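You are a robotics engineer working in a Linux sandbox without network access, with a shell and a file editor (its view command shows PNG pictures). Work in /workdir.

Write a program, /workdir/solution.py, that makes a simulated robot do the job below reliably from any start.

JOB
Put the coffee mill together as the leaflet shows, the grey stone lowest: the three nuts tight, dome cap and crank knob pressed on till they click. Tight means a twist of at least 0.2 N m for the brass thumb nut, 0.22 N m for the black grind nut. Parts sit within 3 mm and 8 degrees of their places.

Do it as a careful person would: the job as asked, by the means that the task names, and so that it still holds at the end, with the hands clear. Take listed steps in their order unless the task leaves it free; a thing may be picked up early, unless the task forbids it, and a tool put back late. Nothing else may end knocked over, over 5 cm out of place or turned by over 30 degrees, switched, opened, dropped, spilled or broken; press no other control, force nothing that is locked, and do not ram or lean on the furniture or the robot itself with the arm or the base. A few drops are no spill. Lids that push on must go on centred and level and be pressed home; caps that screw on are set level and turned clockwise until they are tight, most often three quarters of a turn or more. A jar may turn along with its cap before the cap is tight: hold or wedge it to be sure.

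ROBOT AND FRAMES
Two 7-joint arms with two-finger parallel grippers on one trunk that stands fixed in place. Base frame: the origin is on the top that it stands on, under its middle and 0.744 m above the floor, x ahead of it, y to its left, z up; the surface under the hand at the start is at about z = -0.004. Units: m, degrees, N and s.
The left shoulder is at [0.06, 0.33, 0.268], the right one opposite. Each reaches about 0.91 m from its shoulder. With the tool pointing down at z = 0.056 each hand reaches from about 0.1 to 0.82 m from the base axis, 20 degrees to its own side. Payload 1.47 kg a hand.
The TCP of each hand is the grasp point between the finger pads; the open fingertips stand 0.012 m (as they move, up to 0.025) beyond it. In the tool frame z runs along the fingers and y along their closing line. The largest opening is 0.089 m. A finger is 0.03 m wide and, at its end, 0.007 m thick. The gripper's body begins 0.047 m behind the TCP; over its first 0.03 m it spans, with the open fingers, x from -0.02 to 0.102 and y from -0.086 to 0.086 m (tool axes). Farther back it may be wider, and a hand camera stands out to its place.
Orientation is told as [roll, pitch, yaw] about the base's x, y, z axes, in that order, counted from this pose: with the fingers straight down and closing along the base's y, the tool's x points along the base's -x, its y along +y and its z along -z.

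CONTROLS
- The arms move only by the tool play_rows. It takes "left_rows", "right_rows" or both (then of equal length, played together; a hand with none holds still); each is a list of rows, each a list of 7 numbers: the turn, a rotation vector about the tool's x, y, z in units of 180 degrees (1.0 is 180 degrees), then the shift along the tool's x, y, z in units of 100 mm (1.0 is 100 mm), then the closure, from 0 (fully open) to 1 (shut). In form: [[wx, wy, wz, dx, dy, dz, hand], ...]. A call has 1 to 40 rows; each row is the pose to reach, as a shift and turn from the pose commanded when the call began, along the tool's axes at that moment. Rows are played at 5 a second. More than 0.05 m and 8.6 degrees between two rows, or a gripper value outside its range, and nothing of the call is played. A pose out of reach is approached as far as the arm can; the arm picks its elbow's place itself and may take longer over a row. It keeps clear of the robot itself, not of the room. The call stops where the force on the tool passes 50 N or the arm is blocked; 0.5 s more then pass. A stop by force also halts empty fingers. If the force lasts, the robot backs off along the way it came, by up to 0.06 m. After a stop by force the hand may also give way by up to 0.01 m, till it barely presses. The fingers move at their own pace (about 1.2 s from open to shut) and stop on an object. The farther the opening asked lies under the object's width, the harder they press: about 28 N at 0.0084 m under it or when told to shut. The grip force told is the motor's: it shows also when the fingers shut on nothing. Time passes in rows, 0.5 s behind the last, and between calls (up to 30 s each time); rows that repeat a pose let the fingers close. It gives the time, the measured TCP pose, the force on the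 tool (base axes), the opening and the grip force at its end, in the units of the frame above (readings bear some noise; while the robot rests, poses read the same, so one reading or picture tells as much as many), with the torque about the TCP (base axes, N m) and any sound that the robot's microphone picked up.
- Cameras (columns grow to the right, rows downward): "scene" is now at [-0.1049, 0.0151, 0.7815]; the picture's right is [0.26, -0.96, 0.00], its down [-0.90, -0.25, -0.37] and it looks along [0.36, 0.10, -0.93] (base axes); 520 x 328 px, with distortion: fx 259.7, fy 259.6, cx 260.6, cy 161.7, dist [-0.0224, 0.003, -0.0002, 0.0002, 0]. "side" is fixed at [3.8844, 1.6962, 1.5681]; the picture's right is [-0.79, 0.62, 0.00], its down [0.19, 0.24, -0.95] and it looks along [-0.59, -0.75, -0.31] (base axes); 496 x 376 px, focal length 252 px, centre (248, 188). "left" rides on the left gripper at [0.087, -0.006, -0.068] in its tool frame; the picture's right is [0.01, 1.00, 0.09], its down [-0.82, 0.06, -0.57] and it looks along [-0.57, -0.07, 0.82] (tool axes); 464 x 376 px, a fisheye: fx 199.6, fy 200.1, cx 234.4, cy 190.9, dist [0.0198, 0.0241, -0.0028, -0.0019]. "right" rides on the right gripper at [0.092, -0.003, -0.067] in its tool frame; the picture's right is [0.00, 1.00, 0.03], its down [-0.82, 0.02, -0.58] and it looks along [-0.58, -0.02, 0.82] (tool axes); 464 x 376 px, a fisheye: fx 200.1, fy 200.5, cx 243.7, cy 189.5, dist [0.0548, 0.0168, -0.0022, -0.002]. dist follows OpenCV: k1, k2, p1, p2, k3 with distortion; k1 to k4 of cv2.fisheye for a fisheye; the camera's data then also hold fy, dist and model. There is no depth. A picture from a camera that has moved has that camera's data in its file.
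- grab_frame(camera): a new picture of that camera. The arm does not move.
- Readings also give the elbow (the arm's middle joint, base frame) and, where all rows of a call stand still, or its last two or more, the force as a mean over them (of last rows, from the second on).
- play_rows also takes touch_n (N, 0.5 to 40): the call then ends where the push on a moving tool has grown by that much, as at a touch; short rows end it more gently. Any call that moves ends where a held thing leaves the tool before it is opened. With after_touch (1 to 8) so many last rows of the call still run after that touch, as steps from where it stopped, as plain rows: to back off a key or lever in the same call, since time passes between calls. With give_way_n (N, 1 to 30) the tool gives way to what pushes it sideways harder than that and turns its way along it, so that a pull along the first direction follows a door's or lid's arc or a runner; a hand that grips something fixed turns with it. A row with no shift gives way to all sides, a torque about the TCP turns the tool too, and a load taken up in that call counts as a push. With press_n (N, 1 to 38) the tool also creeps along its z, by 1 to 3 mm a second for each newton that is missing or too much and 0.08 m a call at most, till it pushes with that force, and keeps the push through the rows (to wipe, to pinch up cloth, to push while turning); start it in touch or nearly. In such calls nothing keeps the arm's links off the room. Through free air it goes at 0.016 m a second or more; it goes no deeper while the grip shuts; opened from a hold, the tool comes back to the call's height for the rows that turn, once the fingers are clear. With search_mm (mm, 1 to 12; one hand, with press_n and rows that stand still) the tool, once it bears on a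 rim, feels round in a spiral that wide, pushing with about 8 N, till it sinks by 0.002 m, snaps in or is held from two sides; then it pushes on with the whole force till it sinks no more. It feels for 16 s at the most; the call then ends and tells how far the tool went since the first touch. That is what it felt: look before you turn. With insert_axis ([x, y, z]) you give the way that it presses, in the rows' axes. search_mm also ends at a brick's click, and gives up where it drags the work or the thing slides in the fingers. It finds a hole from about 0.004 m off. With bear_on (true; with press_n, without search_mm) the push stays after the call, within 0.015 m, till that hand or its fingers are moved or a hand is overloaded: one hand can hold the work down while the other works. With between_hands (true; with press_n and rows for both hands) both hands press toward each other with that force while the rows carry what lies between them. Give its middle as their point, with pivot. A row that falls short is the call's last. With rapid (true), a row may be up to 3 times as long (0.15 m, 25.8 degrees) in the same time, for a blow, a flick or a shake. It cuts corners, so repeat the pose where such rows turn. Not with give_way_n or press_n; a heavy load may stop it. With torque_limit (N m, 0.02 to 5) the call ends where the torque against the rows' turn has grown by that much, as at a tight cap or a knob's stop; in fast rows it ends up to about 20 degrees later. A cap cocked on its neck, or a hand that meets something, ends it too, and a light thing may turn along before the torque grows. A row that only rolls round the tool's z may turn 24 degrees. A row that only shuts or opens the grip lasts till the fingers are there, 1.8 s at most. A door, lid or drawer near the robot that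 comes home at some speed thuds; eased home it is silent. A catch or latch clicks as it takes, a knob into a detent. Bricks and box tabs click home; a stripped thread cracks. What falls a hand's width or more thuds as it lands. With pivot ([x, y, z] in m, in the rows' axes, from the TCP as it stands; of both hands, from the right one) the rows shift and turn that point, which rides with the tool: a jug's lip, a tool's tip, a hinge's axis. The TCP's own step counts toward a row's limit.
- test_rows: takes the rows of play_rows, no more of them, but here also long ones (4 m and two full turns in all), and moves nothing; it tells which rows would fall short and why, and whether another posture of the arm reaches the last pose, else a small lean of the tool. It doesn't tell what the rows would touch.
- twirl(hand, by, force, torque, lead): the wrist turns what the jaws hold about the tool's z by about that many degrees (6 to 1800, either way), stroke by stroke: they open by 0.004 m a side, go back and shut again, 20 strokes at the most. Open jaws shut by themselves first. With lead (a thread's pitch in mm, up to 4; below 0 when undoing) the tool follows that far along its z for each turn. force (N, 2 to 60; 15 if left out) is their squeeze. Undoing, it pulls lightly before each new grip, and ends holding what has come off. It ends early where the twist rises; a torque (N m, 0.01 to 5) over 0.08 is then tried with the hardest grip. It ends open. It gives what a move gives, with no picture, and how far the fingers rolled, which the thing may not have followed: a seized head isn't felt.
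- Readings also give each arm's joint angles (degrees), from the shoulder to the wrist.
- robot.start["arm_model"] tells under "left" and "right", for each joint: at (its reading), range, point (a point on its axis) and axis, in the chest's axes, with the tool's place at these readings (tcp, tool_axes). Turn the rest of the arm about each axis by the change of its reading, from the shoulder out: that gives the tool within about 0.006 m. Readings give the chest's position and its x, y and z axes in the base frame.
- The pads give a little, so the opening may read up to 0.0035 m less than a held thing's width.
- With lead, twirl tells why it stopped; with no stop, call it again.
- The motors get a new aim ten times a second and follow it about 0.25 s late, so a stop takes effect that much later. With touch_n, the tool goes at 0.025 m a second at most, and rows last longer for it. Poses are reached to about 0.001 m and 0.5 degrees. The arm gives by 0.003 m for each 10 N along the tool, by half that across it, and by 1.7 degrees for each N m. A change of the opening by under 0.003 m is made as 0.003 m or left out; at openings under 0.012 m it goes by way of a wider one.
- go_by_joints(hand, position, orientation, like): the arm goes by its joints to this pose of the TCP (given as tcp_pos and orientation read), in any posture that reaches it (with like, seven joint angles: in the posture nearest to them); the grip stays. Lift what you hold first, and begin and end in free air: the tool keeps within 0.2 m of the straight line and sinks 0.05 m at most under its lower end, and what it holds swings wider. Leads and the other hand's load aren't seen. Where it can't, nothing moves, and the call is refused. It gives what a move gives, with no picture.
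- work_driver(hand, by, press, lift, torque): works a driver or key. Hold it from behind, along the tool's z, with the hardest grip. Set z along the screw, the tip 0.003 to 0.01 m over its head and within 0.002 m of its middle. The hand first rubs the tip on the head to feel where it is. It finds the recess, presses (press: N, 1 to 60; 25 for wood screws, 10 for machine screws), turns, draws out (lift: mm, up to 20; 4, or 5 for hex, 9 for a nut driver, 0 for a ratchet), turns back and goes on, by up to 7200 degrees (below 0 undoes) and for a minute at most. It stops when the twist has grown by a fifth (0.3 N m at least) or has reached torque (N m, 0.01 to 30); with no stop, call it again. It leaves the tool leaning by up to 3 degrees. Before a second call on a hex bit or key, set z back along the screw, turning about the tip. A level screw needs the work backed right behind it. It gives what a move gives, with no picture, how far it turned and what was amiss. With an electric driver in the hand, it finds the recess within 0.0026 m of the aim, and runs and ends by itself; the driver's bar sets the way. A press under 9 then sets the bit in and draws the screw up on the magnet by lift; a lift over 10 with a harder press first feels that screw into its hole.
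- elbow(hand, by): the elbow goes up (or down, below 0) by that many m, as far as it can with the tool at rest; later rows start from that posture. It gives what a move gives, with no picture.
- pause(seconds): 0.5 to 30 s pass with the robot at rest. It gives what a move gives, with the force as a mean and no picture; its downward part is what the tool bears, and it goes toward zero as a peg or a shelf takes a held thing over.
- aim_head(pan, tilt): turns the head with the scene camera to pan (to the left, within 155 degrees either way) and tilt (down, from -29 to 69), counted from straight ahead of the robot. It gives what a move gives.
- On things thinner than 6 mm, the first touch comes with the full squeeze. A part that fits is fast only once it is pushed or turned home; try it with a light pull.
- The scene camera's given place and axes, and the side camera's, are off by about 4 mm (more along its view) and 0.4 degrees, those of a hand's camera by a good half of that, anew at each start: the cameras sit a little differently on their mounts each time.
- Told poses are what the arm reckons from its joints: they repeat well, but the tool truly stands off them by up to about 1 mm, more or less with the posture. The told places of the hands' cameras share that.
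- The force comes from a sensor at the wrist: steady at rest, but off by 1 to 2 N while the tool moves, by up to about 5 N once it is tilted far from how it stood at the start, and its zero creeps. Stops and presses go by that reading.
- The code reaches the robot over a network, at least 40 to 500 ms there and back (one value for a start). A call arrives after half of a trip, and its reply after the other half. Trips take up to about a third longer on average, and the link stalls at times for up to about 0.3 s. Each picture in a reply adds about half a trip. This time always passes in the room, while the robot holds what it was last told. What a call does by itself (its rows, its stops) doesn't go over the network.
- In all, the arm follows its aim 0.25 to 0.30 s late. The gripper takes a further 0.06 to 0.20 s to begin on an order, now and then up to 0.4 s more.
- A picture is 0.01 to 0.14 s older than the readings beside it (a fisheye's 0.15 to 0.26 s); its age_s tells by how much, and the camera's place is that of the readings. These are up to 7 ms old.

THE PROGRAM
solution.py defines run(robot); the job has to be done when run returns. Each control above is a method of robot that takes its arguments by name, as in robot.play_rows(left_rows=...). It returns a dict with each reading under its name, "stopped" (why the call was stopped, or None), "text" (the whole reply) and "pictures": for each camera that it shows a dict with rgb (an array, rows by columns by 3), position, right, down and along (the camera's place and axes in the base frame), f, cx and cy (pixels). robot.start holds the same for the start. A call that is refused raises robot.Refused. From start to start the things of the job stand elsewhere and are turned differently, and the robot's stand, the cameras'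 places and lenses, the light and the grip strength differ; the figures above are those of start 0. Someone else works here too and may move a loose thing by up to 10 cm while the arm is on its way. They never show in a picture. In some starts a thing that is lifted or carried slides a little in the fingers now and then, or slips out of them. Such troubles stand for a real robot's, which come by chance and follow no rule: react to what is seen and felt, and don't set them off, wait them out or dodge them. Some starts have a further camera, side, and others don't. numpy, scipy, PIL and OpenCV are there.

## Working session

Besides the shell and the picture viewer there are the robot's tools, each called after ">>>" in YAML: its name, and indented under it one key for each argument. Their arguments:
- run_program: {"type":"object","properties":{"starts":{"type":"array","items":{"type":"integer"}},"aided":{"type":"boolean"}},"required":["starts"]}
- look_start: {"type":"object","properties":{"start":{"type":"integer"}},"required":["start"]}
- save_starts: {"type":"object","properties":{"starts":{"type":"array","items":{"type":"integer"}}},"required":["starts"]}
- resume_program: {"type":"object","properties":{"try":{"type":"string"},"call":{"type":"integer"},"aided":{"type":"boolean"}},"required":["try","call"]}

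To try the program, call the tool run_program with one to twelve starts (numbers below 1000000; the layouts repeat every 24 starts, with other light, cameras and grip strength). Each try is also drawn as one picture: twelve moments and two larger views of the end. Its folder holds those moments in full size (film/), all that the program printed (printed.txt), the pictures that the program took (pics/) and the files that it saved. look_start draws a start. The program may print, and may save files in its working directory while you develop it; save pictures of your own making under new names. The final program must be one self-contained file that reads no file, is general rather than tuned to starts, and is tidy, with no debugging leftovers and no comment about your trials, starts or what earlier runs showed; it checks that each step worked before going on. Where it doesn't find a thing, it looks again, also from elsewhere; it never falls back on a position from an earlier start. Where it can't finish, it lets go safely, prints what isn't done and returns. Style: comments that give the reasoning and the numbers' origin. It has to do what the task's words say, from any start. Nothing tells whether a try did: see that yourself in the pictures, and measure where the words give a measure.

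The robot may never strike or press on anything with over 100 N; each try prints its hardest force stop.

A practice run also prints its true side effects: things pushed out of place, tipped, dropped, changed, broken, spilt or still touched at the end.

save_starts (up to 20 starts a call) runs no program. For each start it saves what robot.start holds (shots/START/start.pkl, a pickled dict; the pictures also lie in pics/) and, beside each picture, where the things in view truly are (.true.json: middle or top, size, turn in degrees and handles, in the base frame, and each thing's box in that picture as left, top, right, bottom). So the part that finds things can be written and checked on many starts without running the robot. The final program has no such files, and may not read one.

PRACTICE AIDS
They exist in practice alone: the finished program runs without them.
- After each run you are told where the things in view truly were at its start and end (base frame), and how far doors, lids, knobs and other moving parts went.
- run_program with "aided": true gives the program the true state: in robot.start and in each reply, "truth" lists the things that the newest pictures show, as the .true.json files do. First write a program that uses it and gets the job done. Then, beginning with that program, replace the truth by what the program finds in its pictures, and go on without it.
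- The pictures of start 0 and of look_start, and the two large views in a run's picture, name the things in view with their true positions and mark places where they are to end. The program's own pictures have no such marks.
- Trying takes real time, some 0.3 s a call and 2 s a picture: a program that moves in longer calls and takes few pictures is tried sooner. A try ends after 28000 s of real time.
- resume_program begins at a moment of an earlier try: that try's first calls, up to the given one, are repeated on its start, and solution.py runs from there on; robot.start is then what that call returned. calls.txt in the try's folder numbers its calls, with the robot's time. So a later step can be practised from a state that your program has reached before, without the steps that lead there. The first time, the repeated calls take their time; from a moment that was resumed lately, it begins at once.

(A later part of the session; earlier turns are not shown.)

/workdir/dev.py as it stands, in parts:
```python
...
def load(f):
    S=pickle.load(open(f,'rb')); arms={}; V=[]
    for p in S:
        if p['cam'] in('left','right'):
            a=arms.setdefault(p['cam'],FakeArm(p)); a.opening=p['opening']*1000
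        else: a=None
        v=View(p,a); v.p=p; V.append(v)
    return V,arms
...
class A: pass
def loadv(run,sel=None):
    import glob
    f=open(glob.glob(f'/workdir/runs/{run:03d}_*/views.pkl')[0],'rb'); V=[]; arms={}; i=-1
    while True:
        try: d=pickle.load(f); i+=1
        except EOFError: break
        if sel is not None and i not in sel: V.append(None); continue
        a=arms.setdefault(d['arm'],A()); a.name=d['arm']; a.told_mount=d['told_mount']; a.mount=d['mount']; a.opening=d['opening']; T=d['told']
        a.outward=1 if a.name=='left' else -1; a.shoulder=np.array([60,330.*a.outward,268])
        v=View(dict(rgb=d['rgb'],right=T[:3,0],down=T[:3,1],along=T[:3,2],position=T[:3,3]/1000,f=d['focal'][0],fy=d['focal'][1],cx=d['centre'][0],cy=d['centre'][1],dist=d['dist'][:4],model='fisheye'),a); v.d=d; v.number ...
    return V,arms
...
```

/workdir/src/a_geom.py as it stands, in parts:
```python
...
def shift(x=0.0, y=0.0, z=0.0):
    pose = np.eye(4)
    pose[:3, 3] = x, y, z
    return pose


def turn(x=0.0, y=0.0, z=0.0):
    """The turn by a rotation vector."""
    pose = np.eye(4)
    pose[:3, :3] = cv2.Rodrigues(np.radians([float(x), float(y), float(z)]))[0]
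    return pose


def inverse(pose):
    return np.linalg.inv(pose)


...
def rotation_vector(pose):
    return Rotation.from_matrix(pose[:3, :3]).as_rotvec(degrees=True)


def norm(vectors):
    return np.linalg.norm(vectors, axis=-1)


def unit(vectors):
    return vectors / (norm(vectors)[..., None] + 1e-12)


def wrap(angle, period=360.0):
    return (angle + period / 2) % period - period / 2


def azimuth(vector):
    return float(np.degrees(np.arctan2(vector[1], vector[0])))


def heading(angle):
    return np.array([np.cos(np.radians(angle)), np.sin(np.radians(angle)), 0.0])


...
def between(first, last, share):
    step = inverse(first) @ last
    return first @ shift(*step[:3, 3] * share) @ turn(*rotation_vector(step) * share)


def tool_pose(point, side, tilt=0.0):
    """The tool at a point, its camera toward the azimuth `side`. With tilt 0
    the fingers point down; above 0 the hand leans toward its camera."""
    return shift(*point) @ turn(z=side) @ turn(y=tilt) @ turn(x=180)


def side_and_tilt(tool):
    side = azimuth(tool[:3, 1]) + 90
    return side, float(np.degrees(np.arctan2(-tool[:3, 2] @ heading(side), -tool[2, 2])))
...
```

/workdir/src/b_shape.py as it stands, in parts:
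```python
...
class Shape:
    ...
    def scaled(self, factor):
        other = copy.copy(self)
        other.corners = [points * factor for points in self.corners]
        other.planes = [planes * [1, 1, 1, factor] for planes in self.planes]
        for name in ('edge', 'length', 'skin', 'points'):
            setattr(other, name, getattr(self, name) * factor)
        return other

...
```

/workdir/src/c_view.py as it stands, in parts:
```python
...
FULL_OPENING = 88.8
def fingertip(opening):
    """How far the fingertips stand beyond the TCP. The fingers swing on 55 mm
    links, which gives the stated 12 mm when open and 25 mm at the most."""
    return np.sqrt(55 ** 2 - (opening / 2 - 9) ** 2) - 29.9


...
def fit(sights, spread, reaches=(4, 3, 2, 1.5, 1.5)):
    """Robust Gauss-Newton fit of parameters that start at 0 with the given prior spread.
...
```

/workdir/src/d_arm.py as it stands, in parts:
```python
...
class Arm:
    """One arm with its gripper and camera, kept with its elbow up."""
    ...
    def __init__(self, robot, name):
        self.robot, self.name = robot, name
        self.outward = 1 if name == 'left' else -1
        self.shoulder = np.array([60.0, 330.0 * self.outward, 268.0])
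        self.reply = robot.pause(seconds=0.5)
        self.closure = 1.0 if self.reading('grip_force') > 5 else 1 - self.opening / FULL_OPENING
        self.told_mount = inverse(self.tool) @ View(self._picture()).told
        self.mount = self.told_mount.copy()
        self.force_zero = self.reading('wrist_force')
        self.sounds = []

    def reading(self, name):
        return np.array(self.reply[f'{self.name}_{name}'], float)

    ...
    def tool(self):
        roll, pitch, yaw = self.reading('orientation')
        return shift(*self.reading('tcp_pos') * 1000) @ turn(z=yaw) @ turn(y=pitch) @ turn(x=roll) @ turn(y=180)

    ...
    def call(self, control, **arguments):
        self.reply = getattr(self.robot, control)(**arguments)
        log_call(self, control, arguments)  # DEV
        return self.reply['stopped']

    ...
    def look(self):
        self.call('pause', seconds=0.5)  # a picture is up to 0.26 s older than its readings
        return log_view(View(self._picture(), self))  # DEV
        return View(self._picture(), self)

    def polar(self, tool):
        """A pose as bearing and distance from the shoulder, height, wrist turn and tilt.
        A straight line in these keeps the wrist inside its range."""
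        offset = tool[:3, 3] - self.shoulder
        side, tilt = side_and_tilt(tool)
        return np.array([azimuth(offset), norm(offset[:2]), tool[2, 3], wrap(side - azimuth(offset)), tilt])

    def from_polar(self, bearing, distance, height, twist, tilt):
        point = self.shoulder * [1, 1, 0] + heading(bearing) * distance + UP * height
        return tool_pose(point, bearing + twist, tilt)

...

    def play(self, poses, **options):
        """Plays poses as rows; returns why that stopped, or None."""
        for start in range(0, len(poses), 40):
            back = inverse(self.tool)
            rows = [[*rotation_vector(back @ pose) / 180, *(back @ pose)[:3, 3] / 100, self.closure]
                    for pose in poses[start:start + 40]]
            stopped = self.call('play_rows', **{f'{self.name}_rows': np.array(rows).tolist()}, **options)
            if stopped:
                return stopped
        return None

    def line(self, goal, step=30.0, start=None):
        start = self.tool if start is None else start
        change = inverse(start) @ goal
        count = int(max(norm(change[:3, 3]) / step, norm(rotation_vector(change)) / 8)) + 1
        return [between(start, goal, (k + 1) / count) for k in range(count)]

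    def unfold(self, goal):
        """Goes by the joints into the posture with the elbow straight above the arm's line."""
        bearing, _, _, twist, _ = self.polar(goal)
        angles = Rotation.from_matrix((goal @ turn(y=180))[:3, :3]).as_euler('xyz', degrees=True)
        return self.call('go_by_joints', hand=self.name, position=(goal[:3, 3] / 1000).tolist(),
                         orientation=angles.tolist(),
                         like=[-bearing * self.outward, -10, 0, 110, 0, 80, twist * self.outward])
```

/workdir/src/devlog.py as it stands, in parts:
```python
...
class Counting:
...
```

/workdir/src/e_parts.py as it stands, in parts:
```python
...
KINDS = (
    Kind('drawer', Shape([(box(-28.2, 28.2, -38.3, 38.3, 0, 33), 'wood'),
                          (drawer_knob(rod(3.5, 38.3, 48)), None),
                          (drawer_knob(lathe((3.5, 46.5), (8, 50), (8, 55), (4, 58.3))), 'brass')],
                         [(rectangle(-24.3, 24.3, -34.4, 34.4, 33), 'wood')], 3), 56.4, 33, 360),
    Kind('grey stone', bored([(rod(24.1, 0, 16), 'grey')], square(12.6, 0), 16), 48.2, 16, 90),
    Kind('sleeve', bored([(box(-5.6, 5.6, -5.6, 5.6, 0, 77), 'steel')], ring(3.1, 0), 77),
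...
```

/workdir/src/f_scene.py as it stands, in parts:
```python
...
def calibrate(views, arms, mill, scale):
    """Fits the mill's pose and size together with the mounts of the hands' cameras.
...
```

View /workdir/shots/13/pics/000_scene.png

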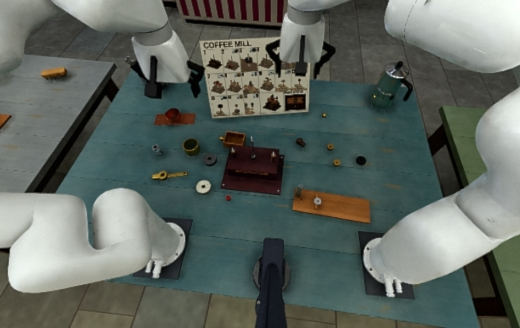

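```bash
cd /workdir && cat > ex.py <<'EOF'
import sys; sys.path.insert(0,'/workdir/src')
from f_scene import *
import pickle, os
K={k.name:k for k in KINDS}
def gop(a,qs):
    p=a.polar(a.tool); poses=[]
    for q in qs:
        q=np.array(q,float); d=q-p
        n=int(max(norm([np.radians(d[0])*max(p[1],q[1]),d[1],d[2]])/40,np.hypot(d[0]+d[3],d[4])/7.5))+1
        poses+=[a.from_polar(*(p+d*(k+1)/n)) for k in range(n)]; p=q
    return a.play(poses)
def go(a,T,z=260):
    p=a.polar(a.tool); q=a.polar(T); z=max(z,min(p[2],q[2]))
    p2=p.copy(); p2[2]=max(z,p[2]); q2=q.copy(); q2[2]=max(z,q[2])
    return gop(a,[p2,q2,q])
def park(a):
    p=a.polar(a.tool); p[2]=max(p[2],380); gop(a,[p,[70*a.outward,420,420,0,0]])
def settle(a,T,n=4,tol=.15):
    for i in range(n):
        a.call('pause',seconds=.5)
        e=inverse(a.tool)@T; log('  err',e[:3,3],rotation_vector(e))
        if norm(e[:3,3])<tol and norm(rotation_vector(e))<.3: return
        a.play([T])
def grip(a,w):
    a.closure=float(np.clip(1-w/FULL_OPENING,0,1)); return a.play([a.tool])
def begin(robot,st=13):
    robot=Counting(robot); arms=[Arm(robot,n) for n in('left','right')]
    f=f'/workdir/state{st}.pkl'
    S=pickle.load(open(f,'rb')) if os.path.exists(f) else None
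    if S:
        for a in arms: a.mount=S[a.name][0]; a.mill=S[a.name][1]; a.scale=S['scale']; a.force_zero=np.zeros(3)
    return robot,arms
EOF
cat > solution.py <<'EOF'
import sys; sys.path.insert(0,'/workdir')
from ex import *
def run(robot):
    robot,arms=begin(robot,-1)
    for a in arms: a.play(a.line(shift(z=max(0,400-a.tool[2,3]))@a.tool))
    for a in sorted(arms,key=lambda a:-a.tool[1,3]*a.outward):
        b=a.polar(a.tool)[0]
        a.unfold(a.from_polar(max(b*a.outward,-10)*a.outward,400,420,0,0)); park(a)
    M=shift(347.9,85.5,-4)@turn(z=-92.7); V=[]
    for a in arms[::-1]:
        b=azimuth(M[:3,3]-a.shoulder)
        for tw in (-135,-45,45,135):
            go(a,tool_pose(M[:3,3]+UP*215,b+tw),215); V.append(a.look())
        for tw,ti in ((135,-30),(45,25),(-45,-30),(-135,25)):
            go(a,tool_pose(M[:3,3]+UP*225,b+tw,ti),215); V.append(a.look())
        T=tool_pose(M[:3,3]+UP*225,b); go(a,T,215); grip(a,0); settle(a,T)
        for d in ((.3,0,0),(.3,.3,0),(0,0,0),(1,0,0),(0,0,0)):
            a.play([shift(*d)@T]); a.call('pause',seconds=.5); log(d,(a.tool-T)[:3,3])
        a.play(a.line(shift(z=-20)@T,2),touch_n=3); a.call('pause',seconds=.5); log('spindle',a.tool[:3,3],a.force)
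        a.play([T]); grip(a,88.8); park(a)
    P,s=calibrate(V,arms,M,1.0); log(s,[(p[:3,3],rotation_vector(p)) for p in P.values()])
    pickle.dump({'scale':s,**{a.name:(a.mount,P[a]) for a in arms}},open('/workdir/state13.pkl','wb'))
EOF
sed -i 's/^def loadv(run,sel=None):/def loadv(run,sel=None,start="*"):/; s/{run:03d}_\*\/views/{run:03d}_start{start}\/views/' dev.py
```

```text
(no output)
```

>>> run_program:
  starts: [13]
  aided: true

```text
start 13: the program ran to its end; ended at 179 s after 108 calls; force stops 0; side effects: none; picture: runs/009_start13/film.png
truly, at the start (base frame, m): grounds drawer middle [0.449, 0.181, 0.012], turned 174.0 degrees; grey bed stone middle [0.362, 0.251, 0.004], turned 77.0 degrees; white runner stone middle [0.251, 0.25, 0.004], turned -66.0 degrees; square drive sleeve middle [0.242, -0.075, 0.042], turned 142.0 degrees; stone casing middle [0.406, 0.327, 0.014], turned -112.0 degrees; copper hopper middle [0.548, 0.433, 0.014], turned -83.0 degrees; feed worm middle [0.379, 0.443, 0.02], turned 173.0 degrees; mill crank middle [0.291, 0.379, 0.006], turned -77.0 degrees; thrust washer middle [0.224, -0.138, 0.013], turned -83.0 degrees; red spacer middle [0.219, 0.16, 0.002], turned -18.0 degrees; brass thumb nut middle [0.38, -0.213, 0.003], turned 147.0 degrees; brass thumb nut middle [0.448, -0.195, 0.003], turned 64.0 degrees; black grind nut middle [0.398, -0.304, 0.002], turned -38.0 degrees; dome cap middle [0.609, -0.18, 0.004], turned -12.0 degrees; crank knob middle [0.46, -0.083, 0.009], turned -127.0 degrees; leaflet middle [0.685, 0.098, 0.123], turned -81.0 degrees
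truly, at the end (base frame, m): grounds drawer middle [0.449, 0.181, 0.012], turned 174.0 degrees; grey bed stone middle [0.362, 0.251, 0.004], turned 77.0 degrees; white runner stone middle [0.251, 0.25, 0.004], turned -66.0 degrees; square drive sleeve middle [0.242, -0.075, 0.042], turned 142.0 degrees; stone casing middle [0.406, 0.327, 0.014], turned -112.0 degrees; copper hopper middle [0.548, 0.433, 0.014], turned -83.0 degrees; feed worm middle [0.379, 0.443, 0.02], turned 173.0 degrees; mill crank middle [0.291, 0.379, 0.006], turned -77.0 degrees; thrust washer middle [0.224, -0.138, 0.013], turned -83.0 degrees; red spacer middle [0.219, 0.16, 0.002], turned -18.0 degrees; brass thumb nut middle [0.38, -0.213, 0.003], turned 147.0 degrees; brass thumb nut middle [0.448, -0.195, 0.003], turned 64.0 degrees; black grind nut middle [0.398, -0.304, 0.002], turned -38.0 degrees; dome cap middle [0.609, -0.18, 0.004], turned -12.0 degrees; crank knob middle [0.46, -0.083, 0.009], turned -127.0 degrees
```

```bash
cd /workdir && grep -v -e view -e play_rows -e go_by runs/009_start13/log.txt | cut -c1-330; grep -e stopped runs/009_start13/log.txt | cut -c1-200; tail -3 runs/009_start13/calls.txt | cut -c1-200
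```

```text
  err [-0.75 -0.21 -0.3 ] [0.   0.1  0.22]
  err [ 0.72 -0.02  0.7 ] [-0.    0.1  -0.28]
  err [-0.66  0.09 -0.2 ] [0.   0.1  0.22]
  err [ 0.5   0.01 -0.5 ] [-0.3  -0.3  -0.28]
(0.3, 0, 0) [0.6 0.  0.2]
(0.3, 0.3, 0) [-0.1 -0.3  0.1]
(0, 0, 0) [-0.2  0.5 -0.1]
(1, 0, 0) [ 1.1 -0.3 -0.1]
(0, 0, 0) [ 0.   0.5 -0.4]
spindle [347.4  85.8 211.2] [ 0.1  0.2 -0.2]
  err [-0.23  1.12 -0.  ] [ 0.   -0.2  -0.26]
  err [-0.4  -0.32 -0.1 ] [0.4  0.2  0.24]
  err [ 0.45 -0.24  0.9 ] [-0.3   0.2   0.24]
  err [ 0.03 -0.42 -0.4 ] [ 0.   -0.2  -0.26]
(0.3, 0, 0) [0.5 1.  0.7]
(0.3, 0.3, 0) [ 0.7 -0.1 -0.5]
(0, 0, 0) [-0.2 -0.3  0.4]
(1, 0, 0) [ 0.8  0.1 -0.4]
(0, 0, 0) [0.7 0.  0.5]
spindle [347.9  85.4 211.8] [0.2 0.  0.4]
calibrate [-0.06  0.47 -3.77  0.03  0.01] [[-2.18 -3.41  6.94 -0.11  0.05  0.11  0.03  0.47 -0.04  0.2   0.12 -0.  ]
 [-0.6  -0.21  0.62 -0.13  0.15  0.17 -0.03 -0.46 -0.02 -0.01  0.12  0.  ]] [0.42 0.42 1.06 0.07 0.   0.05 0.17 0.43 0.02 0.01 0.01 0.42 0.42 0.43 0.01 0.01 0.07]
1.0092601496477518 [(array([348.84,  85.49,  -7.8 ]), array([  0.25,  -0.08, -92.67])), (array([347.91,  85.59,  -7.79]), array([  0.08,   0.1 , -92.67]))]
   #55 t88.5 r57 play_rows {'right_rows': 10, 'touch_n': 3} p[348.4  85.7 211.1] o[   0.    -0.2 -124.5] w0.0 g20.7 F[0. 0. 0.] T[-0.03  0.02  0.  ] j[14, 11, 44, 110, -8, 63, 6] stopped in row 7 (rig
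   #104 t169.3 r106 play_rows {'left_rows': 11, 'touch_n': 3} p[347.8  85.5 211.8] o[  0.   -0.5 139.9] w0.0 g22.5 F[0.2 0.  0.3] T[-0.03  0.05  0.  ] j[30, -16, 10, 136, 3, 60, -2] stopped in row 7 (
106 171.3 s play_rows
107 173.5 s play_rows
108 179.2 s play_rows
```

```bash
cd /workdir && cat > solution.py <<'EOF'
import sys; sys.path.insert(0,'/workdir')
from ex import *
def run(robot):
    robot,arms=begin(robot); a=arms[0]
    T=tool_pose([348,85,260],-40); go(a,T)
    def rows(R,tag,**k):
        a.call('play_rows',left_rows=[[0,0,r[3]/180 if len(r)>3 else 0,r[0]/100,r[1]/100,r[2]/100,0] for r in R],**k); e0=inverse(T)@a.tool
        a.call('pause',seconds=.5); e=inverse(T)@a.tool; log('R',tag,e0[:3,3],e[:3,3],rotation_vector(e),a.reading('joint angles'))
    for i in range(2): a.call('pause',seconds=1); log('R pause',(inverse(T)@a.tool)[:3,3])
    for i in range(6): rows([(0,0,0)],'zero')
    for i in range(3): rows([(0,0,0)]*8,'zero8')
    for i in range(10): rows([(.2,0,0)],'x.2')
    for i in range(4): rows([(-.5,0,0)]*3,'x-.5')
    for i in range(6): rows([(0,0,1)]*2,'z1')
    for i in range(6): rows([(0,0,-10),(0,0,-5),(0,0,0),(0,0,0)],'updown')
    for i in range(4): rows([(0,0,2),(0,0,4),(0,0,6)],'touch',touch_n=3)
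    for i in range(4): rows([(10*(-1)**i,0,0),(0,0,0),(0,0,0)],'side')
EOF
```

```text
(no output)
```

>>> resume_program:
  try: "009_start13"
  call: 108
  aided: true

```text
start 13: the program ran to its end; ended at 288 s after 93 calls; force stops 0; side effects: none; picture: runs/010_start13/film.png
truly, at the start (base frame, m): grounds drawer middle [0.449, 0.181, 0.012], turned 174.0 degrees; grey bed stone middle [0.362, 0.251, 0.004], turned 77.0 degrees; white runner stone middle [0.251, 0.25, 0.004], turned -66.0 degrees; square drive sleeve middle [0.242, -0.075, 0.042], turned 142.0 degrees; stone casing middle [0.406, 0.327, 0.014], turned -112.0 degrees; copper hopper middle [0.548, 0.433, 0.014], turned -83.0 degrees; feed worm middle [0.379, 0.443, 0.02], turned 173.0 degrees; mill crank middle [0.291, 0.379, 0.006], turned -77.0 degrees; thrust washer middle [0.224, -0.138, 0.013], turned -83.0 degrees; red spacer middle [0.219, 0.16, 0.002], turned -18.0 degrees; brass thumb nut middle [0.38, -0.213, 0.003], turned 147.0 degrees; brass thumb nut middle [0.448, -0.195, 0.003], turned 64.0 degrees; black grind nut middle [0.398, -0.304, 0.002], turned -38.0 degrees; dome cap middle [0.609, -0.18, 0.004], turned -12.0 degrees; crank knob middle [0.46, -0.083, 0.009], turned -127.0 degrees; leaflet middle [0.685, 0.098, 0.123], turned -81.0 degrees
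truly, at the end (base frame, m): grounds drawer middle [0.449, 0.181, 0.012], turned 174.0 degrees; grey bed stone middle [0.362, 0.251, 0.004], turned 77.0 degrees; white runner stone middle [0.251, 0.25, 0.004], turned -66.0 degrees; square drive sleeve middle [0.242, -0.075, 0.042], turned 142.0 degrees; stone casing middle [0.406, 0.327, 0.014], turned -112.0 degrees; copper hopper middle [0.548, 0.433, 0.014], turned -83.0 degrees; feed worm middle [0.379, 0.443, 0.02], turned 173.0 degrees; mill crank middle [0.291, 0.379, 0.006], turned -77.0 degrees; thrust washer middle [0.224, -0.138, 0.013], turned -83.0 degrees; red spacer middle [0.219, 0.16, 0.002], turned -18.0 degrees; brass thumb nut middle [0.38, -0.213, 0.003], turned 147.0 degrees; brass thumb nut middle [0.448, -0.195, 0.003], turned 64.0 degrees; black grind nut middle [0.398, -0.304, 0.002], turned -38.0 degrees; crank knob middle [0.46, -0.083, 0.009], turned -127.0 degrees; leaflet middle [0.685, 0.098, 0.123], turned -81.0 degrees; parts board middle [0.219, -0.184, 0.009], turned -96.0 degrees
```

```bash
cd /workdir && grep '^R' runs/010*/log.txt | cut -c1-200
```

```text
R pause [ 1.49 -3.21  0.8 ]
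R pause [ 1.49 -3.21  0.8 ]
R zero [ 1.49 -3.21  0.8 ] [ 1.49 -3.21  0.8 ] [ 0.1  0.2 -0.5] [ 28.4 -18.9  10.3 130.6   3.4  67.9  -2.6]
R zero [ 1.49 -3.21  0.7 ] [ 1.49 -3.21  0.8 ] [ 0.1  0.2 -0.5] [ 28.4 -18.9  10.3 130.6   3.4  67.9  -2.6]
R zero [ 1.49 -3.21  0.8 ] [ 1.49 -3.21  0.8 ] [ 0.1  0.2 -0.5] [ 28.4 -18.9  10.3 130.6   3.4  67.9  -2.6]
R zero [ 1.49 -3.21  0.8 ] [ 1.49 -3.21  0.8 ] [ 0.1  0.2 -0.5] [ 28.4 -18.9  10.3 130.6   3.4  67.9  -2.6]
R zero [ 1.49 -3.21  0.8 ] [ 1.49 -3.21  0.8 ] [ 0.1  0.2 -0.5] [ 28.4 -18.9  10.3 130.6   3.4  67.9  -2.6]
R zero [ 1.49 -3.21  0.8 ] [ 1.49 -3.21  0.8 ] [ 0.1  0.2 -0.5] [ 28.4 -18.9  10.3 130.6   3.4  67.9  -2.6]
R zero8 [ 1.49 -3.21  0.8 ] [ 1.49 -3.21  0.8 ] [ 0.1  0.2 -0.5] [ 28.4 -18.9  10.3 130.6   3.4  67.9  -2.6]
R zero8 [ 1.49 -3.21  0.8 ] [ 1.49 -3.21  0.8 ] [ 0.1  0.2 -0.5] [ 28.4 -18.9  10.3 130.6   3.4  67.9  -2.6]
R zero8 [ 1.49 -3.21  0.7 ] [ 1.49 -3.21  0.8 ] [ 0.1  0.2 -0.5] [ 28.4 -18.9  10.3 130.6   3.4  67.9  -2.6]
R x.2 [ 1.49 -3.21  0.8 ] [ 1.49 -3.21  0.7 ] [ 0.1  0.2 -0.5] [ 28.4 -18.9  10.3 130.6   3.4  67.9  -2.6]
R x.2 [ 1.49 -3.21  0.7 ] [ 1.49 -3.21  0.8 ] [ 0.1  0.2 -0.5] [ 28.4 -18.9  10.3 130.6   3.4  67.9  -2.6]
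R x.2 [ 3.04 -3.07  0.6 ] [ 3.04 -3.07  0.6 ] [ 0.1  0.2 -0.5] [ 28.4 -18.6  10.3 130.3   3.4  67.9  -2.6]
R x.2 [ 3.04 -3.07  0.6 ] [ 3.04 -3.07  0.6 ] [ 0.1  0.2 -0.5] [ 28.4 -18.6  10.3 130.3   3.4  67.9  -2.6]
R x.2 [ 3.04 -3.07  0.6 ] [ 3.04 -3.07  0.6 ] [ 0.1  0.2 -0.5] [ 28.4 -18.6  10.3 130.3   3.4  67.9  -2.6]
R x.2 [ 3.04 -3.07  0.6 ] [ 3.04 -3.07  0.6 ] [ 0.1  0.2 -0.5] [ 28.4 -18.6  10.3 130.3   3.4  67.9  -2.6]
R x.2 [ 3.04 -3.07  0.6 ] [ 3.04 -3.07  0.6 ] [ 0.1  0.2 -0.5] [ 28.4 -18.6  10.3 130.3   3.4  67.9  -2.6]
R x.2 [ 3.04 -3.07  0.6 ] [ 3.04 -3.07  0.6 ] [ 0.1  0.2 -0.5] [ 28.4 -18.6  10.3 130.3   3.4  67.9  -2.6]
R x.2 [ 3.04 -3.07  0.6 ] [ 3.04 -3.07  0.6 ] [ 0.1  0.2 -0.5] [ 28.4 -18.6  10.3 130.3   3.4  67.9  -2.6]
R x.2 [ 4.41 -3.31  0.8 ] [ 4.33 -3.24  0.7 ] [ 0.1  0.2 -0.5] [ 28.4 -18.3  10.3 130.1   3.3  67.8  -2.6]
R x-.5 [ 2.83 -3.16  0.7 ] [ 2.9  -3.08  0.6 ] [ 0.1  0.2 -0.5] [ 28.4 -18.6  10.3 130.3   3.4  67.9  -2.6]
R x-.5 [ 2.9  -3.08  0.7 ] [ 2.9  -3.08  0.6 ] [ 0.1  0.2 -0.5] [ 28.4 -18.6  10.3 130.3   3.4  67.9  -2.6]
R x-.5 [ 2.9  -3.08  0.7 ] [ 2.9  -3.08  0.7 ] [ 0.1  0.2 -0.5] [ 28.4 -18.6  10.3 130.3   3.4  67.9  -2.6]
R x-.5 [ 1.49 -3.21  0.9 ] [ 1.49 -3.21  0.9 ] [ 0.1  0.2 -0.5] [ 28.4 -18.9  10.3 130.6   3.4  67.9  -2.7]
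R z1 [ 1.55 -3.13  2.1 ] [ 1.55 -3.13  2.  ] [ 0.1  0.2 -0.5] [ 28.4 -18.8  10.3 130.7   3.4  67.7  -2.7]
R z1 [ 1.56 -3.27  3.1 ] [ 1.56 -3.27  3.  ] [ 0.1  0.2 -0.5] [ 28.4 -18.8  10.3 130.9   3.4  67.5  -2.7]
R z1 [ 1.7  -3.26  4.2 ] [ 1.7  -3.26  4.1 ] [ 0.1  0.2 -0.5] [ 28.4 -18.8  10.3 131.    3.4  67.4  -2.6]
R z1 [ 1.92 -3.31  4.3 ] [ 1.77 -3.18  5.  ] [ 0.1  0.2 -0.5] [ 28.4 -18.7  10.3 131.2   3.4  67.2  -2.6]
R z1 [ 1.77 -3.18  5.  ] [ 1.77 -3.18  5.  ] [ 0.1  0.2 -0.5] [ 28.4 -18.7  10.3 131.1   3.4  67.2  -2.6]
R z1 [ 1.77 -3.18  6.3 ] [ 1.77 -3.18  6.2 ] [ 0.1  0.2 -0.5] [ 28.4 -18.7  10.3 131.3   3.4  67.   -2.6]
R updown [ 1.7  -3.26  6.7 ] [ 1.7  -3.26  6.5 ] [ 0.1  0.2 -0.5] [ 28.4 -18.7  10.4 131.3   3.4  66.9  -2.7]
R updown [ 1.85 -3.25  7.  ] [ 1.85 -3.25  6.8 ] [ 0.1  0.2 -0.5] [ 30.7 -18.5   8.3 131.3   2.7  66.8  -2. ]
R updown [ 1.7  -3.26  6.6 ] [ 1.7  -3.26  6.5 ] [ 0.1  0.2 -0.5] [ 30.6 -18.5   8.4 131.3   2.8  66.9  -2. ]
R updown [ 1.7  -3.26  6.7 ] [ 1.7  -3.26  6.5 ] [ 0.1  0.2 -0.5] [ 30.6 -18.5   8.4 131.3   2.8  66.9  -2.1]
R updown [ 1.56 -3.27  6.8 ] [ 1.5  -3.35  6.8 ] [ 0.1  0.2 -0.5] [ 30.5 -18.6   8.5 131.4   2.8  66.9  -2.1]
R updown [ 1.64 -3.33  6.5 ] [ 1.92 -3.31  6.4 ] [ 0.1  0.2 -0.5] [ 30.5 -18.6   8.5 131.3   2.8  66.9  -2.1]
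R touch [ 2.06 -3.3  12.7 ] [ 1.99 -3.23 12.8 ] [ 0.1  0.2 -0.5] [ 30.4 -18.3   8.6 132.1   2.8  65.8  -2.1]
R touch [ 2.28 -3.35 18.8 ] [ 2.28 -3.35 18.5 ] [ 0.1  0.2 -0.5] [ 30.4 -18.    8.6 132.9   2.8  64.8  -2.1]
R touch [ 2.34 -3.27 24.8 ] [ 2.42 -3.34 24.6 ] [ 0.1  0.2 -0.5] [ 30.4 -17.7   8.7 133.6   2.8  63.8  -2.1]
R touch [ 2.01 -2.73 30.7 ] [ 1.96 -2.95 30.7 ] [ 0.1  0.2 -0.5] [ 30.4 -17.5   8.8 134.4   2.8  62.7  -2. ]
R side [ 2.03 -2.87 31.1 ] [ 2.17 -2.86 31.1 ] [ 0.1  0.2 -0.4] [ 30.4 -17.4   8.8 134.4   2.8  62.7  -2. ]
R side [ 2.38 -3.7  30.3 ] [ 2.31 -3.63 30.4 ] [ 0.1  0.2 -0.5] [ 30.3 -17.4   8.8 134.3   2.8  62.8  -2.1]
R side [ 2.28 -3.35 30.8 ] [ 2.42 -3.34 30.8 ] [ 0.1  0.2 -0.4] [ 30.3 -17.4   8.9 134.4   2.8  62.7  -2.1]
R side [ 2.42 -3.34 30.8 ] [ 2.42 -3.34 30.8 ] [ 0.1  0.2 -0.5] [ 30.3 -17.4   8.9 134.4   2.8  62.7  -2.1]
```

```bash
cd /workdir && cat > solution.py <<'EOF'
import sys; sys.path.insert(0,'/workdir')
from ex import *
def run(robot):
    robot,arms=begin(robot); a=arms[0]
    T=tool_pose([348,85,260],0); go(a,shift(z=30)@T); a.unfold(T)
    def rows(R,**k):
        a.call('play_rows',left_rows=[[0,0,r[3]/180 if len(r)>3 else 0,r[0]/100,r[1]/100,r[2]/100,0] for r in R],**k); e=inverse(T)@a.tool
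        return '(%.1f %.1f %.1f|%.1f)'%(*e[:3,3],rotation_vector(e)[2])
    log('R 0',rows([(0,0,0)]))
    log('R x.2',*[rows([(.2,0,0)]*2) for i in range(10)])
    log('R y.2',*[rows([(0,.2,0)]*2) for i in range(10)])
    log('R updown -.2,-.2',*[rows([(0,0,-6),(-.2,-.2,0),(-.2,-.2,0)]) for i in range(10)])
    log('R detour .2,.2',*[rows([(4,4,-6),(.2,.2,0),(.2,.2,0)]) for i in range(10)])
    log('R rot .1',*[rows([(0,0,0,.1)]*2) for i in range(8)])
    log('R rotdetour .1',*[rows([(0,0,0,3),(0,0,0,.1),(0,0,0,.1)]) for i in range(8)])
    log('R down',*[rows([(0,0,2),(0,0,4),(0,0,6.3)],touch_n=3) for i in range(5)])
EOF
```

```text
(no output)
```

>>> resume_program:
  try: "009_start13"
  call: 108

```text
start 13: the program ran to its end; ended at 259 s after 68 calls; force stops 0; side effects: none; picture: runs/011_start13/film.png
truly, at the start (base frame, m): grounds drawer middle [0.449, 0.181, 0.012], turned 174.0 degrees; grey bed stone middle [0.362, 0.251, 0.004], turned 77.0 degrees; white runner stone middle [0.251, 0.25, 0.004], turned -66.0 degrees; square drive sleeve middle [0.242, -0.075, 0.042], turned 142.0 degrees; stone casing middle [0.406, 0.327, 0.014], turned -112.0 degrees; copper hopper middle [0.548, 0.433, 0.014], turned -83.0 degrees; feed worm middle [0.379, 0.443, 0.02], turned 173.0 degrees; mill crank middle [0.291, 0.379, 0.006], turned -77.0 degrees; thrust washer middle [0.224, -0.138, 0.013], turned -83.0 degrees; red spacer middle [0.219, 0.16, 0.002], turned -18.0 degrees; brass thumb nut middle [0.38, -0.213, 0.003], turned 147.0 degrees; brass thumb nut middle [0.448, -0.195, 0.003], turned 64.0 degrees; black grind nut middle [0.398, -0.304, 0.002], turned -38.0 degrees; dome cap middle [0.609, -0.18, 0.004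], turned -12.0 degrees; crank knob middle [0.46, -0.083, 0.009], turned -127.0 degrees; leaflet middle [0.685, 0.098, 0.123], turned -81.0 degrees
truly, at the end (base frame, m): grounds drawer middle [0.449, 0.181, 0.012], turned 174.0 degrees; grey bed stone middle [0.362, 0.251, 0.004], turned 77.0 degrees; white runner stone middle [0.251, 0.25, 0.004], turned -66.0 degrees; square drive sleeve middle [0.242, -0.075, 0.042], turned 142.0 degrees; stone casing middle [0.406, 0.327, 0.014], turned -112.0 degrees; copper hopper middle [0.548, 0.433, 0.014], turned -83.0 degrees; feed worm middle [0.379, 0.443, 0.02], turned 173.0 degrees; mill crank middle [0.291, 0.379, 0.006], turned -77.0 degrees; thrust washer middle [0.224, -0.138, 0.013], turned -83.0 degrees; red spacer middle [0.219, 0.16, 0.002], turned -18.0 degrees; brass thumb nut middle [0.38, -0.213, 0.003], turned 147.0 degrees; brass thumb nut middle [0.448, -0.195, 0.003], turned 64.0 degrees; black grind nut middle [0.398, -0.304, 0.002], turned -38.0 degrees; crank knob middle [0.46, -0.083, 0.009], turned -127.0 degrees; leaflet middle [0.685, 0.098, 0.123], turned -81.0 degrees; parts board middle [0.219, -0.184, 0.009], turned -96.0 degrees
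```

```bash
cd /workdir && grep '^R' runs/011*/log.txt | cut -c1-300
```

```text
R 0 (0.5 0.1 0.1|-0.0)
R x.2 (0.5 0.1 0.0|-0.0) (0.5 0.1 0.0|-0.0) (0.5 0.1 0.0|-0.0) (0.5 0.1 0.0|-0.0) (0.5 0.1 0.0|-0.0) (1.6 -0.1 0.0|-0.0) (1.5 -0.1 0.1|-0.0) (1.5 -0.1 0.1|-0.0) (1.5 0.0 0.1|-0.0) (1.5 -0.1 0.0|-0.0)
R y.2 (1.5 0.0 0.0|-0.0) (1.5 -0.1 0.1|-0.0) (2.5 0.9 0.2|-0.0) (2.4 0.9 0.2|-0.0) (2.4 0.9 0.2|-0.0) (2.4 0.9 0.2|-0.0) (2.4 0.9 0.2|-0.0) (1.5 1.8 0.2|-0.0) (1.5 1.8 0.2|-0.0) (1.5 1.8 0.2|-0.0)
R updown -.2,-.2 (1.8 1.9 0.5|0.0) (1.7 1.9 0.5|-0.0) (1.5 1.6 0.2|-0.0) (1.3 1.3 -0.5|-0.0) (1.3 1.4 0.0|-0.0) (0.8 0.4 0.1|-0.0) (0.7 0.9 0.3|0.0) (0.6 0.6 0.1|-0.0) (0.5 0.5 0.1|-0.0) (0.2 0.0 -0.4|-0.0)
R detour .2,.2 (0.5 0.3 -0.2|-0.0) (0.5 0.5 0.2|-0.0) (0.3 0.3 0.4|-0.0) (0.5 0.5 0.0|-0.0) (1.2 1.0 -0.3|-0.0) (1.1 1.0 -0.3|-0.0) (0.9 1.4 0.1|-0.0) (2.0 1.3 -0.2|-0.0) (1.5 1.8 -0.4|-0.0) (1.7 1.9 0.1|-0.0)
R rot .1 (1.9 1.9 0.1|-0.0) (1.9 1.8 0.0|-0.0) (1.9 1.8 0.1|-0.0) (1.9 1.8 0.1|0.5) (1.9 1.8 0.1|0.5) (1.9 1.8 0.1|0.5) (1.9 1.8 0.1|0.5) (1.9 1.8 0.1|0.5)
R rotdetour .1 (1.9 1.9 0.1|1.0) (1.9 1.9 0.1|1.1) (2.0 1.9 0.1|1.0) (2.0 1.8 0.1|1.3) (2.1 1.8 0.1|1.4) (2.2 1.7 0.1|1.4) (2.4 1.6 -0.1|1.4) (2.2 1.5 0.0|1.5)
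R down (2.3 1.8 6.3|1.5) (2.1 1.9 12.3|1.6) (2.0 1.9 19.4|1.5) (2.3 2.0 24.8|1.5) (2.2 2.3 31.9|1.5)
```

```bash
cd /workdir
python - <<'EOF'
import re
s=open('src/d_arm.py').read()
a=s.index('    def play(self'); b=s.index('    def unfold')
s=s[:a]+'''    def play(self, poses, **options):
        """Plays poses as rows; returns why that stopped, or None."""
        for start in range(0, len(poses), 40):
            back, batch = inverse(self.aim), poses[start:start + 40]
            rows = [[*rotation_vector(back @ pose) / 180, *(back @ pose)[:3, 3] / 100, self.closure]
                    for pose in batch]
            stopped = self.call('play_rows', **{f'{self.name}_rows': np.array(rows).tolist()}, **options)
            way, self.aim = unit(batch[-1][:3, 3] - self.aim[:3, 3]), batch[-1]
            missed = self.tool[:3, 3] - self.aim[:3, 3]
            if stopped and 'touch_n' in options:
                self.aim = shift(*way * (way @ missed)) @ self.aim
            elif stopped or 'press_n' in options or norm(missed) > 4:
                self.aim = self.tool
            if stopped:
                return stopped
        return None

    def line(self, goal, step=30.0, start=None):
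        start = self.aim if start is None else start
        change = inverse(start) @ goal
        count = int(max(norm(change[:3, 3]) / step, norm(rotation_vector(change)) / 8)) + 1
        return [between(start, goal, (k + 1) / count) for k in range(count)]

    def sync(self, goal):
        angles = Rotation.from_matrix((goal @ turn(y=180))[:3, :3]).as_euler('xyz', degrees=True)
        self.aim = goal
        return self.call('go_by_joints', hand=self.name, position=(goal[:3, 3] / 1000).tolist(),
                         orientation=angles.tolist(), like=self.reading('joint angles').tolist())

'''+s[b:]
s=s.replace("        self.sounds = []\n","        self.sounds = []\n        self.aim = self.tool\n")
s=s.replace("        bearing, _, _, twist, _ = self.polar(goal)\n","        self.aim = goal\n        bearing, _, _, twist, _ = self.polar(goal)\n")
open('src/d_arm.py','w').write(s)
s=open('ex.py').read().replace('a.polar(a.tool)','a.polar(a.aim)').replace('a.play([a.tool])','a.play([a.aim])')
s+='''
def fitpart(views,shape,pose,spread=(5,5,.01,8),reaches=(6,4,3,2,1.5,1.5)):
    P=lambda q: shift(*q[:3])@pose@turn(z=q[3])
    q,e=fit(lambda q:[(v,shape,inverse(v.camera)@P(q),()) for v in views],spread,reaches); log('fitpart',q,e); return P(q)
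def inhand(v,shape,H,spread=(1,.3,1,1,3,3)):
    P=lambda q: H@shift(*q[:3])@turn(*q[3:])
    q,e=fit(lambda q:[(v,shape,inverse(v.arm.mount)@P(q),())],spread); log('inhand',q,e); return P(q)
def grasp_at(pose,side,tilt,w,tip_h,u=0):
    """lowest finger point tip_h above the pose's origin"""
    t=np.radians(abs(tilt)); f=fingertip(w); low=max(f*np.cos(t)+10*np.sin(t),(f-12)*np.cos(t)+16*np.sin(t))
    return tool_pose(pose[:3,3]+UP*(tip_h+low)+heading(side)*u,side,tilt)
def pick(a,name,pose,side,tilt,tip_h,u=0,w=None,z=260,rel=False,extra=20):
    k=K[name].scaled(.996); w=w or k.width; L.tag='pick '+name
    G=lambda p: grasp_at(p,side+(azimuth(p[:3,0]) if rel else 0),tilt,w,tip_h,u)
    a.closure=max(0,1-(w+extra)/FULL_OPENING)
    go(a,shift(z=55)@G(pose),z); a.sync(a.aim)
    pose=fitpart([a.look()],k.shape,pose)
    a.play([shift(z=40)@G(pose)]); a.play(a.line(G(pose),5),touch_n=5)
    pose=fitpart([a.look()],k.shape,pose,(1,1,.01,3))
    grip(a,0); H=inverse(a.tool)@pose; log('H',H[:3,3]); H[1,3]=0
    inhand(a.look(),k.shape,H)
    a.play(a.line(shift(z=60)@a.aim,20))
    return inhand(a.look(),k.shape,H),k
def millof(a): 
    M=a.mill; return shift(M[0,3]+M[0,2]*190,M[1,3]+M[1,2]*190,-4.2)@turn(z=-92.67)
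def put(a,k,H,target,above,down_to=0,z=260):
    L.tag='put '+k.name
    go(a,shift(z=above)@target@inverse(H),z); v=a.look(); H=inhand(v,k.shape,H)
    fitpart([v],BODY.scaled(.996),millof(a),(1,1,1,.3),(3,2,1.5))
    a.play([shift(z=above+5)@target@inverse(H),shift(z=above)@target@inverse(H)])
    s=a.play(a.line(shift(z=down_to)@target@inverse(H),5),touch_n=4); log('PUT',k.name,(inverse(target)@a.tool@H)[:3,3],rotation_vector(inverse(target)@a.tool@H))
    inhand(a.look(),k.shape,H)
    return H
def keep(**k):
    pickle.dump(k,open('/workdir/keep.pkl','wb'))
def kept(): return pickle.load(open('/workdir/keep.pkl','rb'))
'''
open('ex.py','w').write(s)
EOF
cat > solution.py <<'EOF'
import sys; sys.path.insert(0,'/workdir')
from ex import *
def run(robot):
    robot,arms=begin(robot); a=arms[0]; M=millof(a); a.sync(a.aim)
    H,k=pick(a,'drawer',shift(449,181,-4.2)@turn(z=174)@shift(y=10),-90,0,12,28,rel=True,extra=14)
    home=M@shift(0,FRONT+38.3,PLATE)
    T=lambda y,z: home@shift(0,y,z)@inverse(H)
    go(a,T(-86,40)); a.look()
    a.play(a.line(T(-86,-3),3),touch_n=3); log('floor',(inverse(home)@a.tool@H)[:3,3])
    a.play([T(-86,5),T(-86,1)]); a.look()
    a.play(a.line(T(-32,1),5),touch_n=6); log('in',(inverse(home)@a.tool@H)[:3,3]); a.look()
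    grip(a,70); a.play(a.line(T(-90,1))); grip(a,0); a.look()
    a.play(a.line(T(-30,1),4),touch_n=10); log('home',(inverse(home)@a.tool)[:3,3]); a.look()
    a.play(a.line(T(-70,10))); a.closure=0; a.play(a.line(T(-70,70))); a.look()
    H,k=pick(a,'grey stone',shift(362,251,-4.2)@turn(z=77),20,33,1.5,10)
    for n in range(4):
        target=M@shift(z=DECK)@turn(z=90*n); log(n,a.polar(target@inverse(H)))
    target=min([M@shift(z=DECK)@turn(z=90*n) for n in range(4)],key=lambda t:abs(wrap(side_and_tilt(t@inverse(H))[0]+2.7)))
    H=put(a,k,H,target,140,-1); keep(H=H,target=target)
EOF
```

```text
(no output)
```

>>> resume_program:
  try: "009_start13"
  call: 108

```text
start 13: the program ran to its end; ended at 270 s after 63 calls; force stops 0; side effects: mill bed is still touched; picture: runs/012_start13/film.png
truly, at the start (base frame, m): grounds drawer middle [0.449, 0.181, 0.012], turned 174.0 degrees; grey bed stone middle [0.362, 0.251, 0.004], turned 77.0 degrees; white runner stone middle [0.251, 0.25, 0.004], turned -66.0 degrees; square drive sleeve middle [0.242, -0.075, 0.042], turned 142.0 degrees; stone casing middle [0.406, 0.327, 0.014], turned -112.0 degrees; copper hopper middle [0.548, 0.433, 0.014], turned -83.0 degrees; feed worm middle [0.379, 0.443, 0.02], turned 173.0 degrees; mill crank middle [0.291, 0.379, 0.006], turned -77.0 degrees; thrust washer middle [0.224, -0.138, 0.013], turned -83.0 degrees; red spacer middle [0.219, 0.16, 0.002], turned -18.0 degrees; brass thumb nut middle [0.38, -0.213, 0.003], turned 147.0 degrees; brass thumb nut middle [0.448, -0.195, 0.003], turned 64.0 degrees; black grind nut middle [0.398, -0.304, 0.002], turned -38.0 degrees; dome cap middle [0.609, -0.18, 0.004], turned -12.0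 degrees; crank knob middle [0.46, -0.083, 0.009], turned -127.0 degrees; leaflet middle [0.685, 0.098, 0.123], turned -81.0 degrees
truly, at the end (base frame, m): grounds drawer middle [0.326, 0.086, 0.02], turned -93.0 degrees; grey bed stone middle [0.348, 0.085, 0.064], turned 88.0 degrees; white runner stone middle [0.251, 0.25, 0.004], turned -66.0 degrees; square drive sleeve middle [0.242, -0.075, 0.042], turned 142.0 degrees; stone casing middle [0.406, 0.327, 0.014], turned -112.0 degrees; copper hopper middle [0.548, 0.433, 0.014], turned -83.0 degrees; feed worm middle [0.379, 0.443, 0.02], turned 173.0 degrees; mill crank middle [0.291, 0.379, 0.006], turned -77.0 degrees; thrust washer middle [0.224, -0.138, 0.013], turned -83.0 degrees; red spacer middle [0.219, 0.16, 0.002], turned -18.0 degrees; brass thumb nut middle [0.38, -0.213, 0.003], turned 147.0 degrees; brass thumb nut middle [0.448, -0.195, 0.003], turned 64.0 degrees; black grind nut middle [0.398, -0.304, 0.002], turned -38.0 degrees; crank knob middle [0.46, -0.083, 0.009], turned -127.0 degrees; parts board middle [0.219, -0.184, 0.009], turned -96.0 degrees; leaflet middle [0.685, 0.098, 0.123], turned -81.0 degrees
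```

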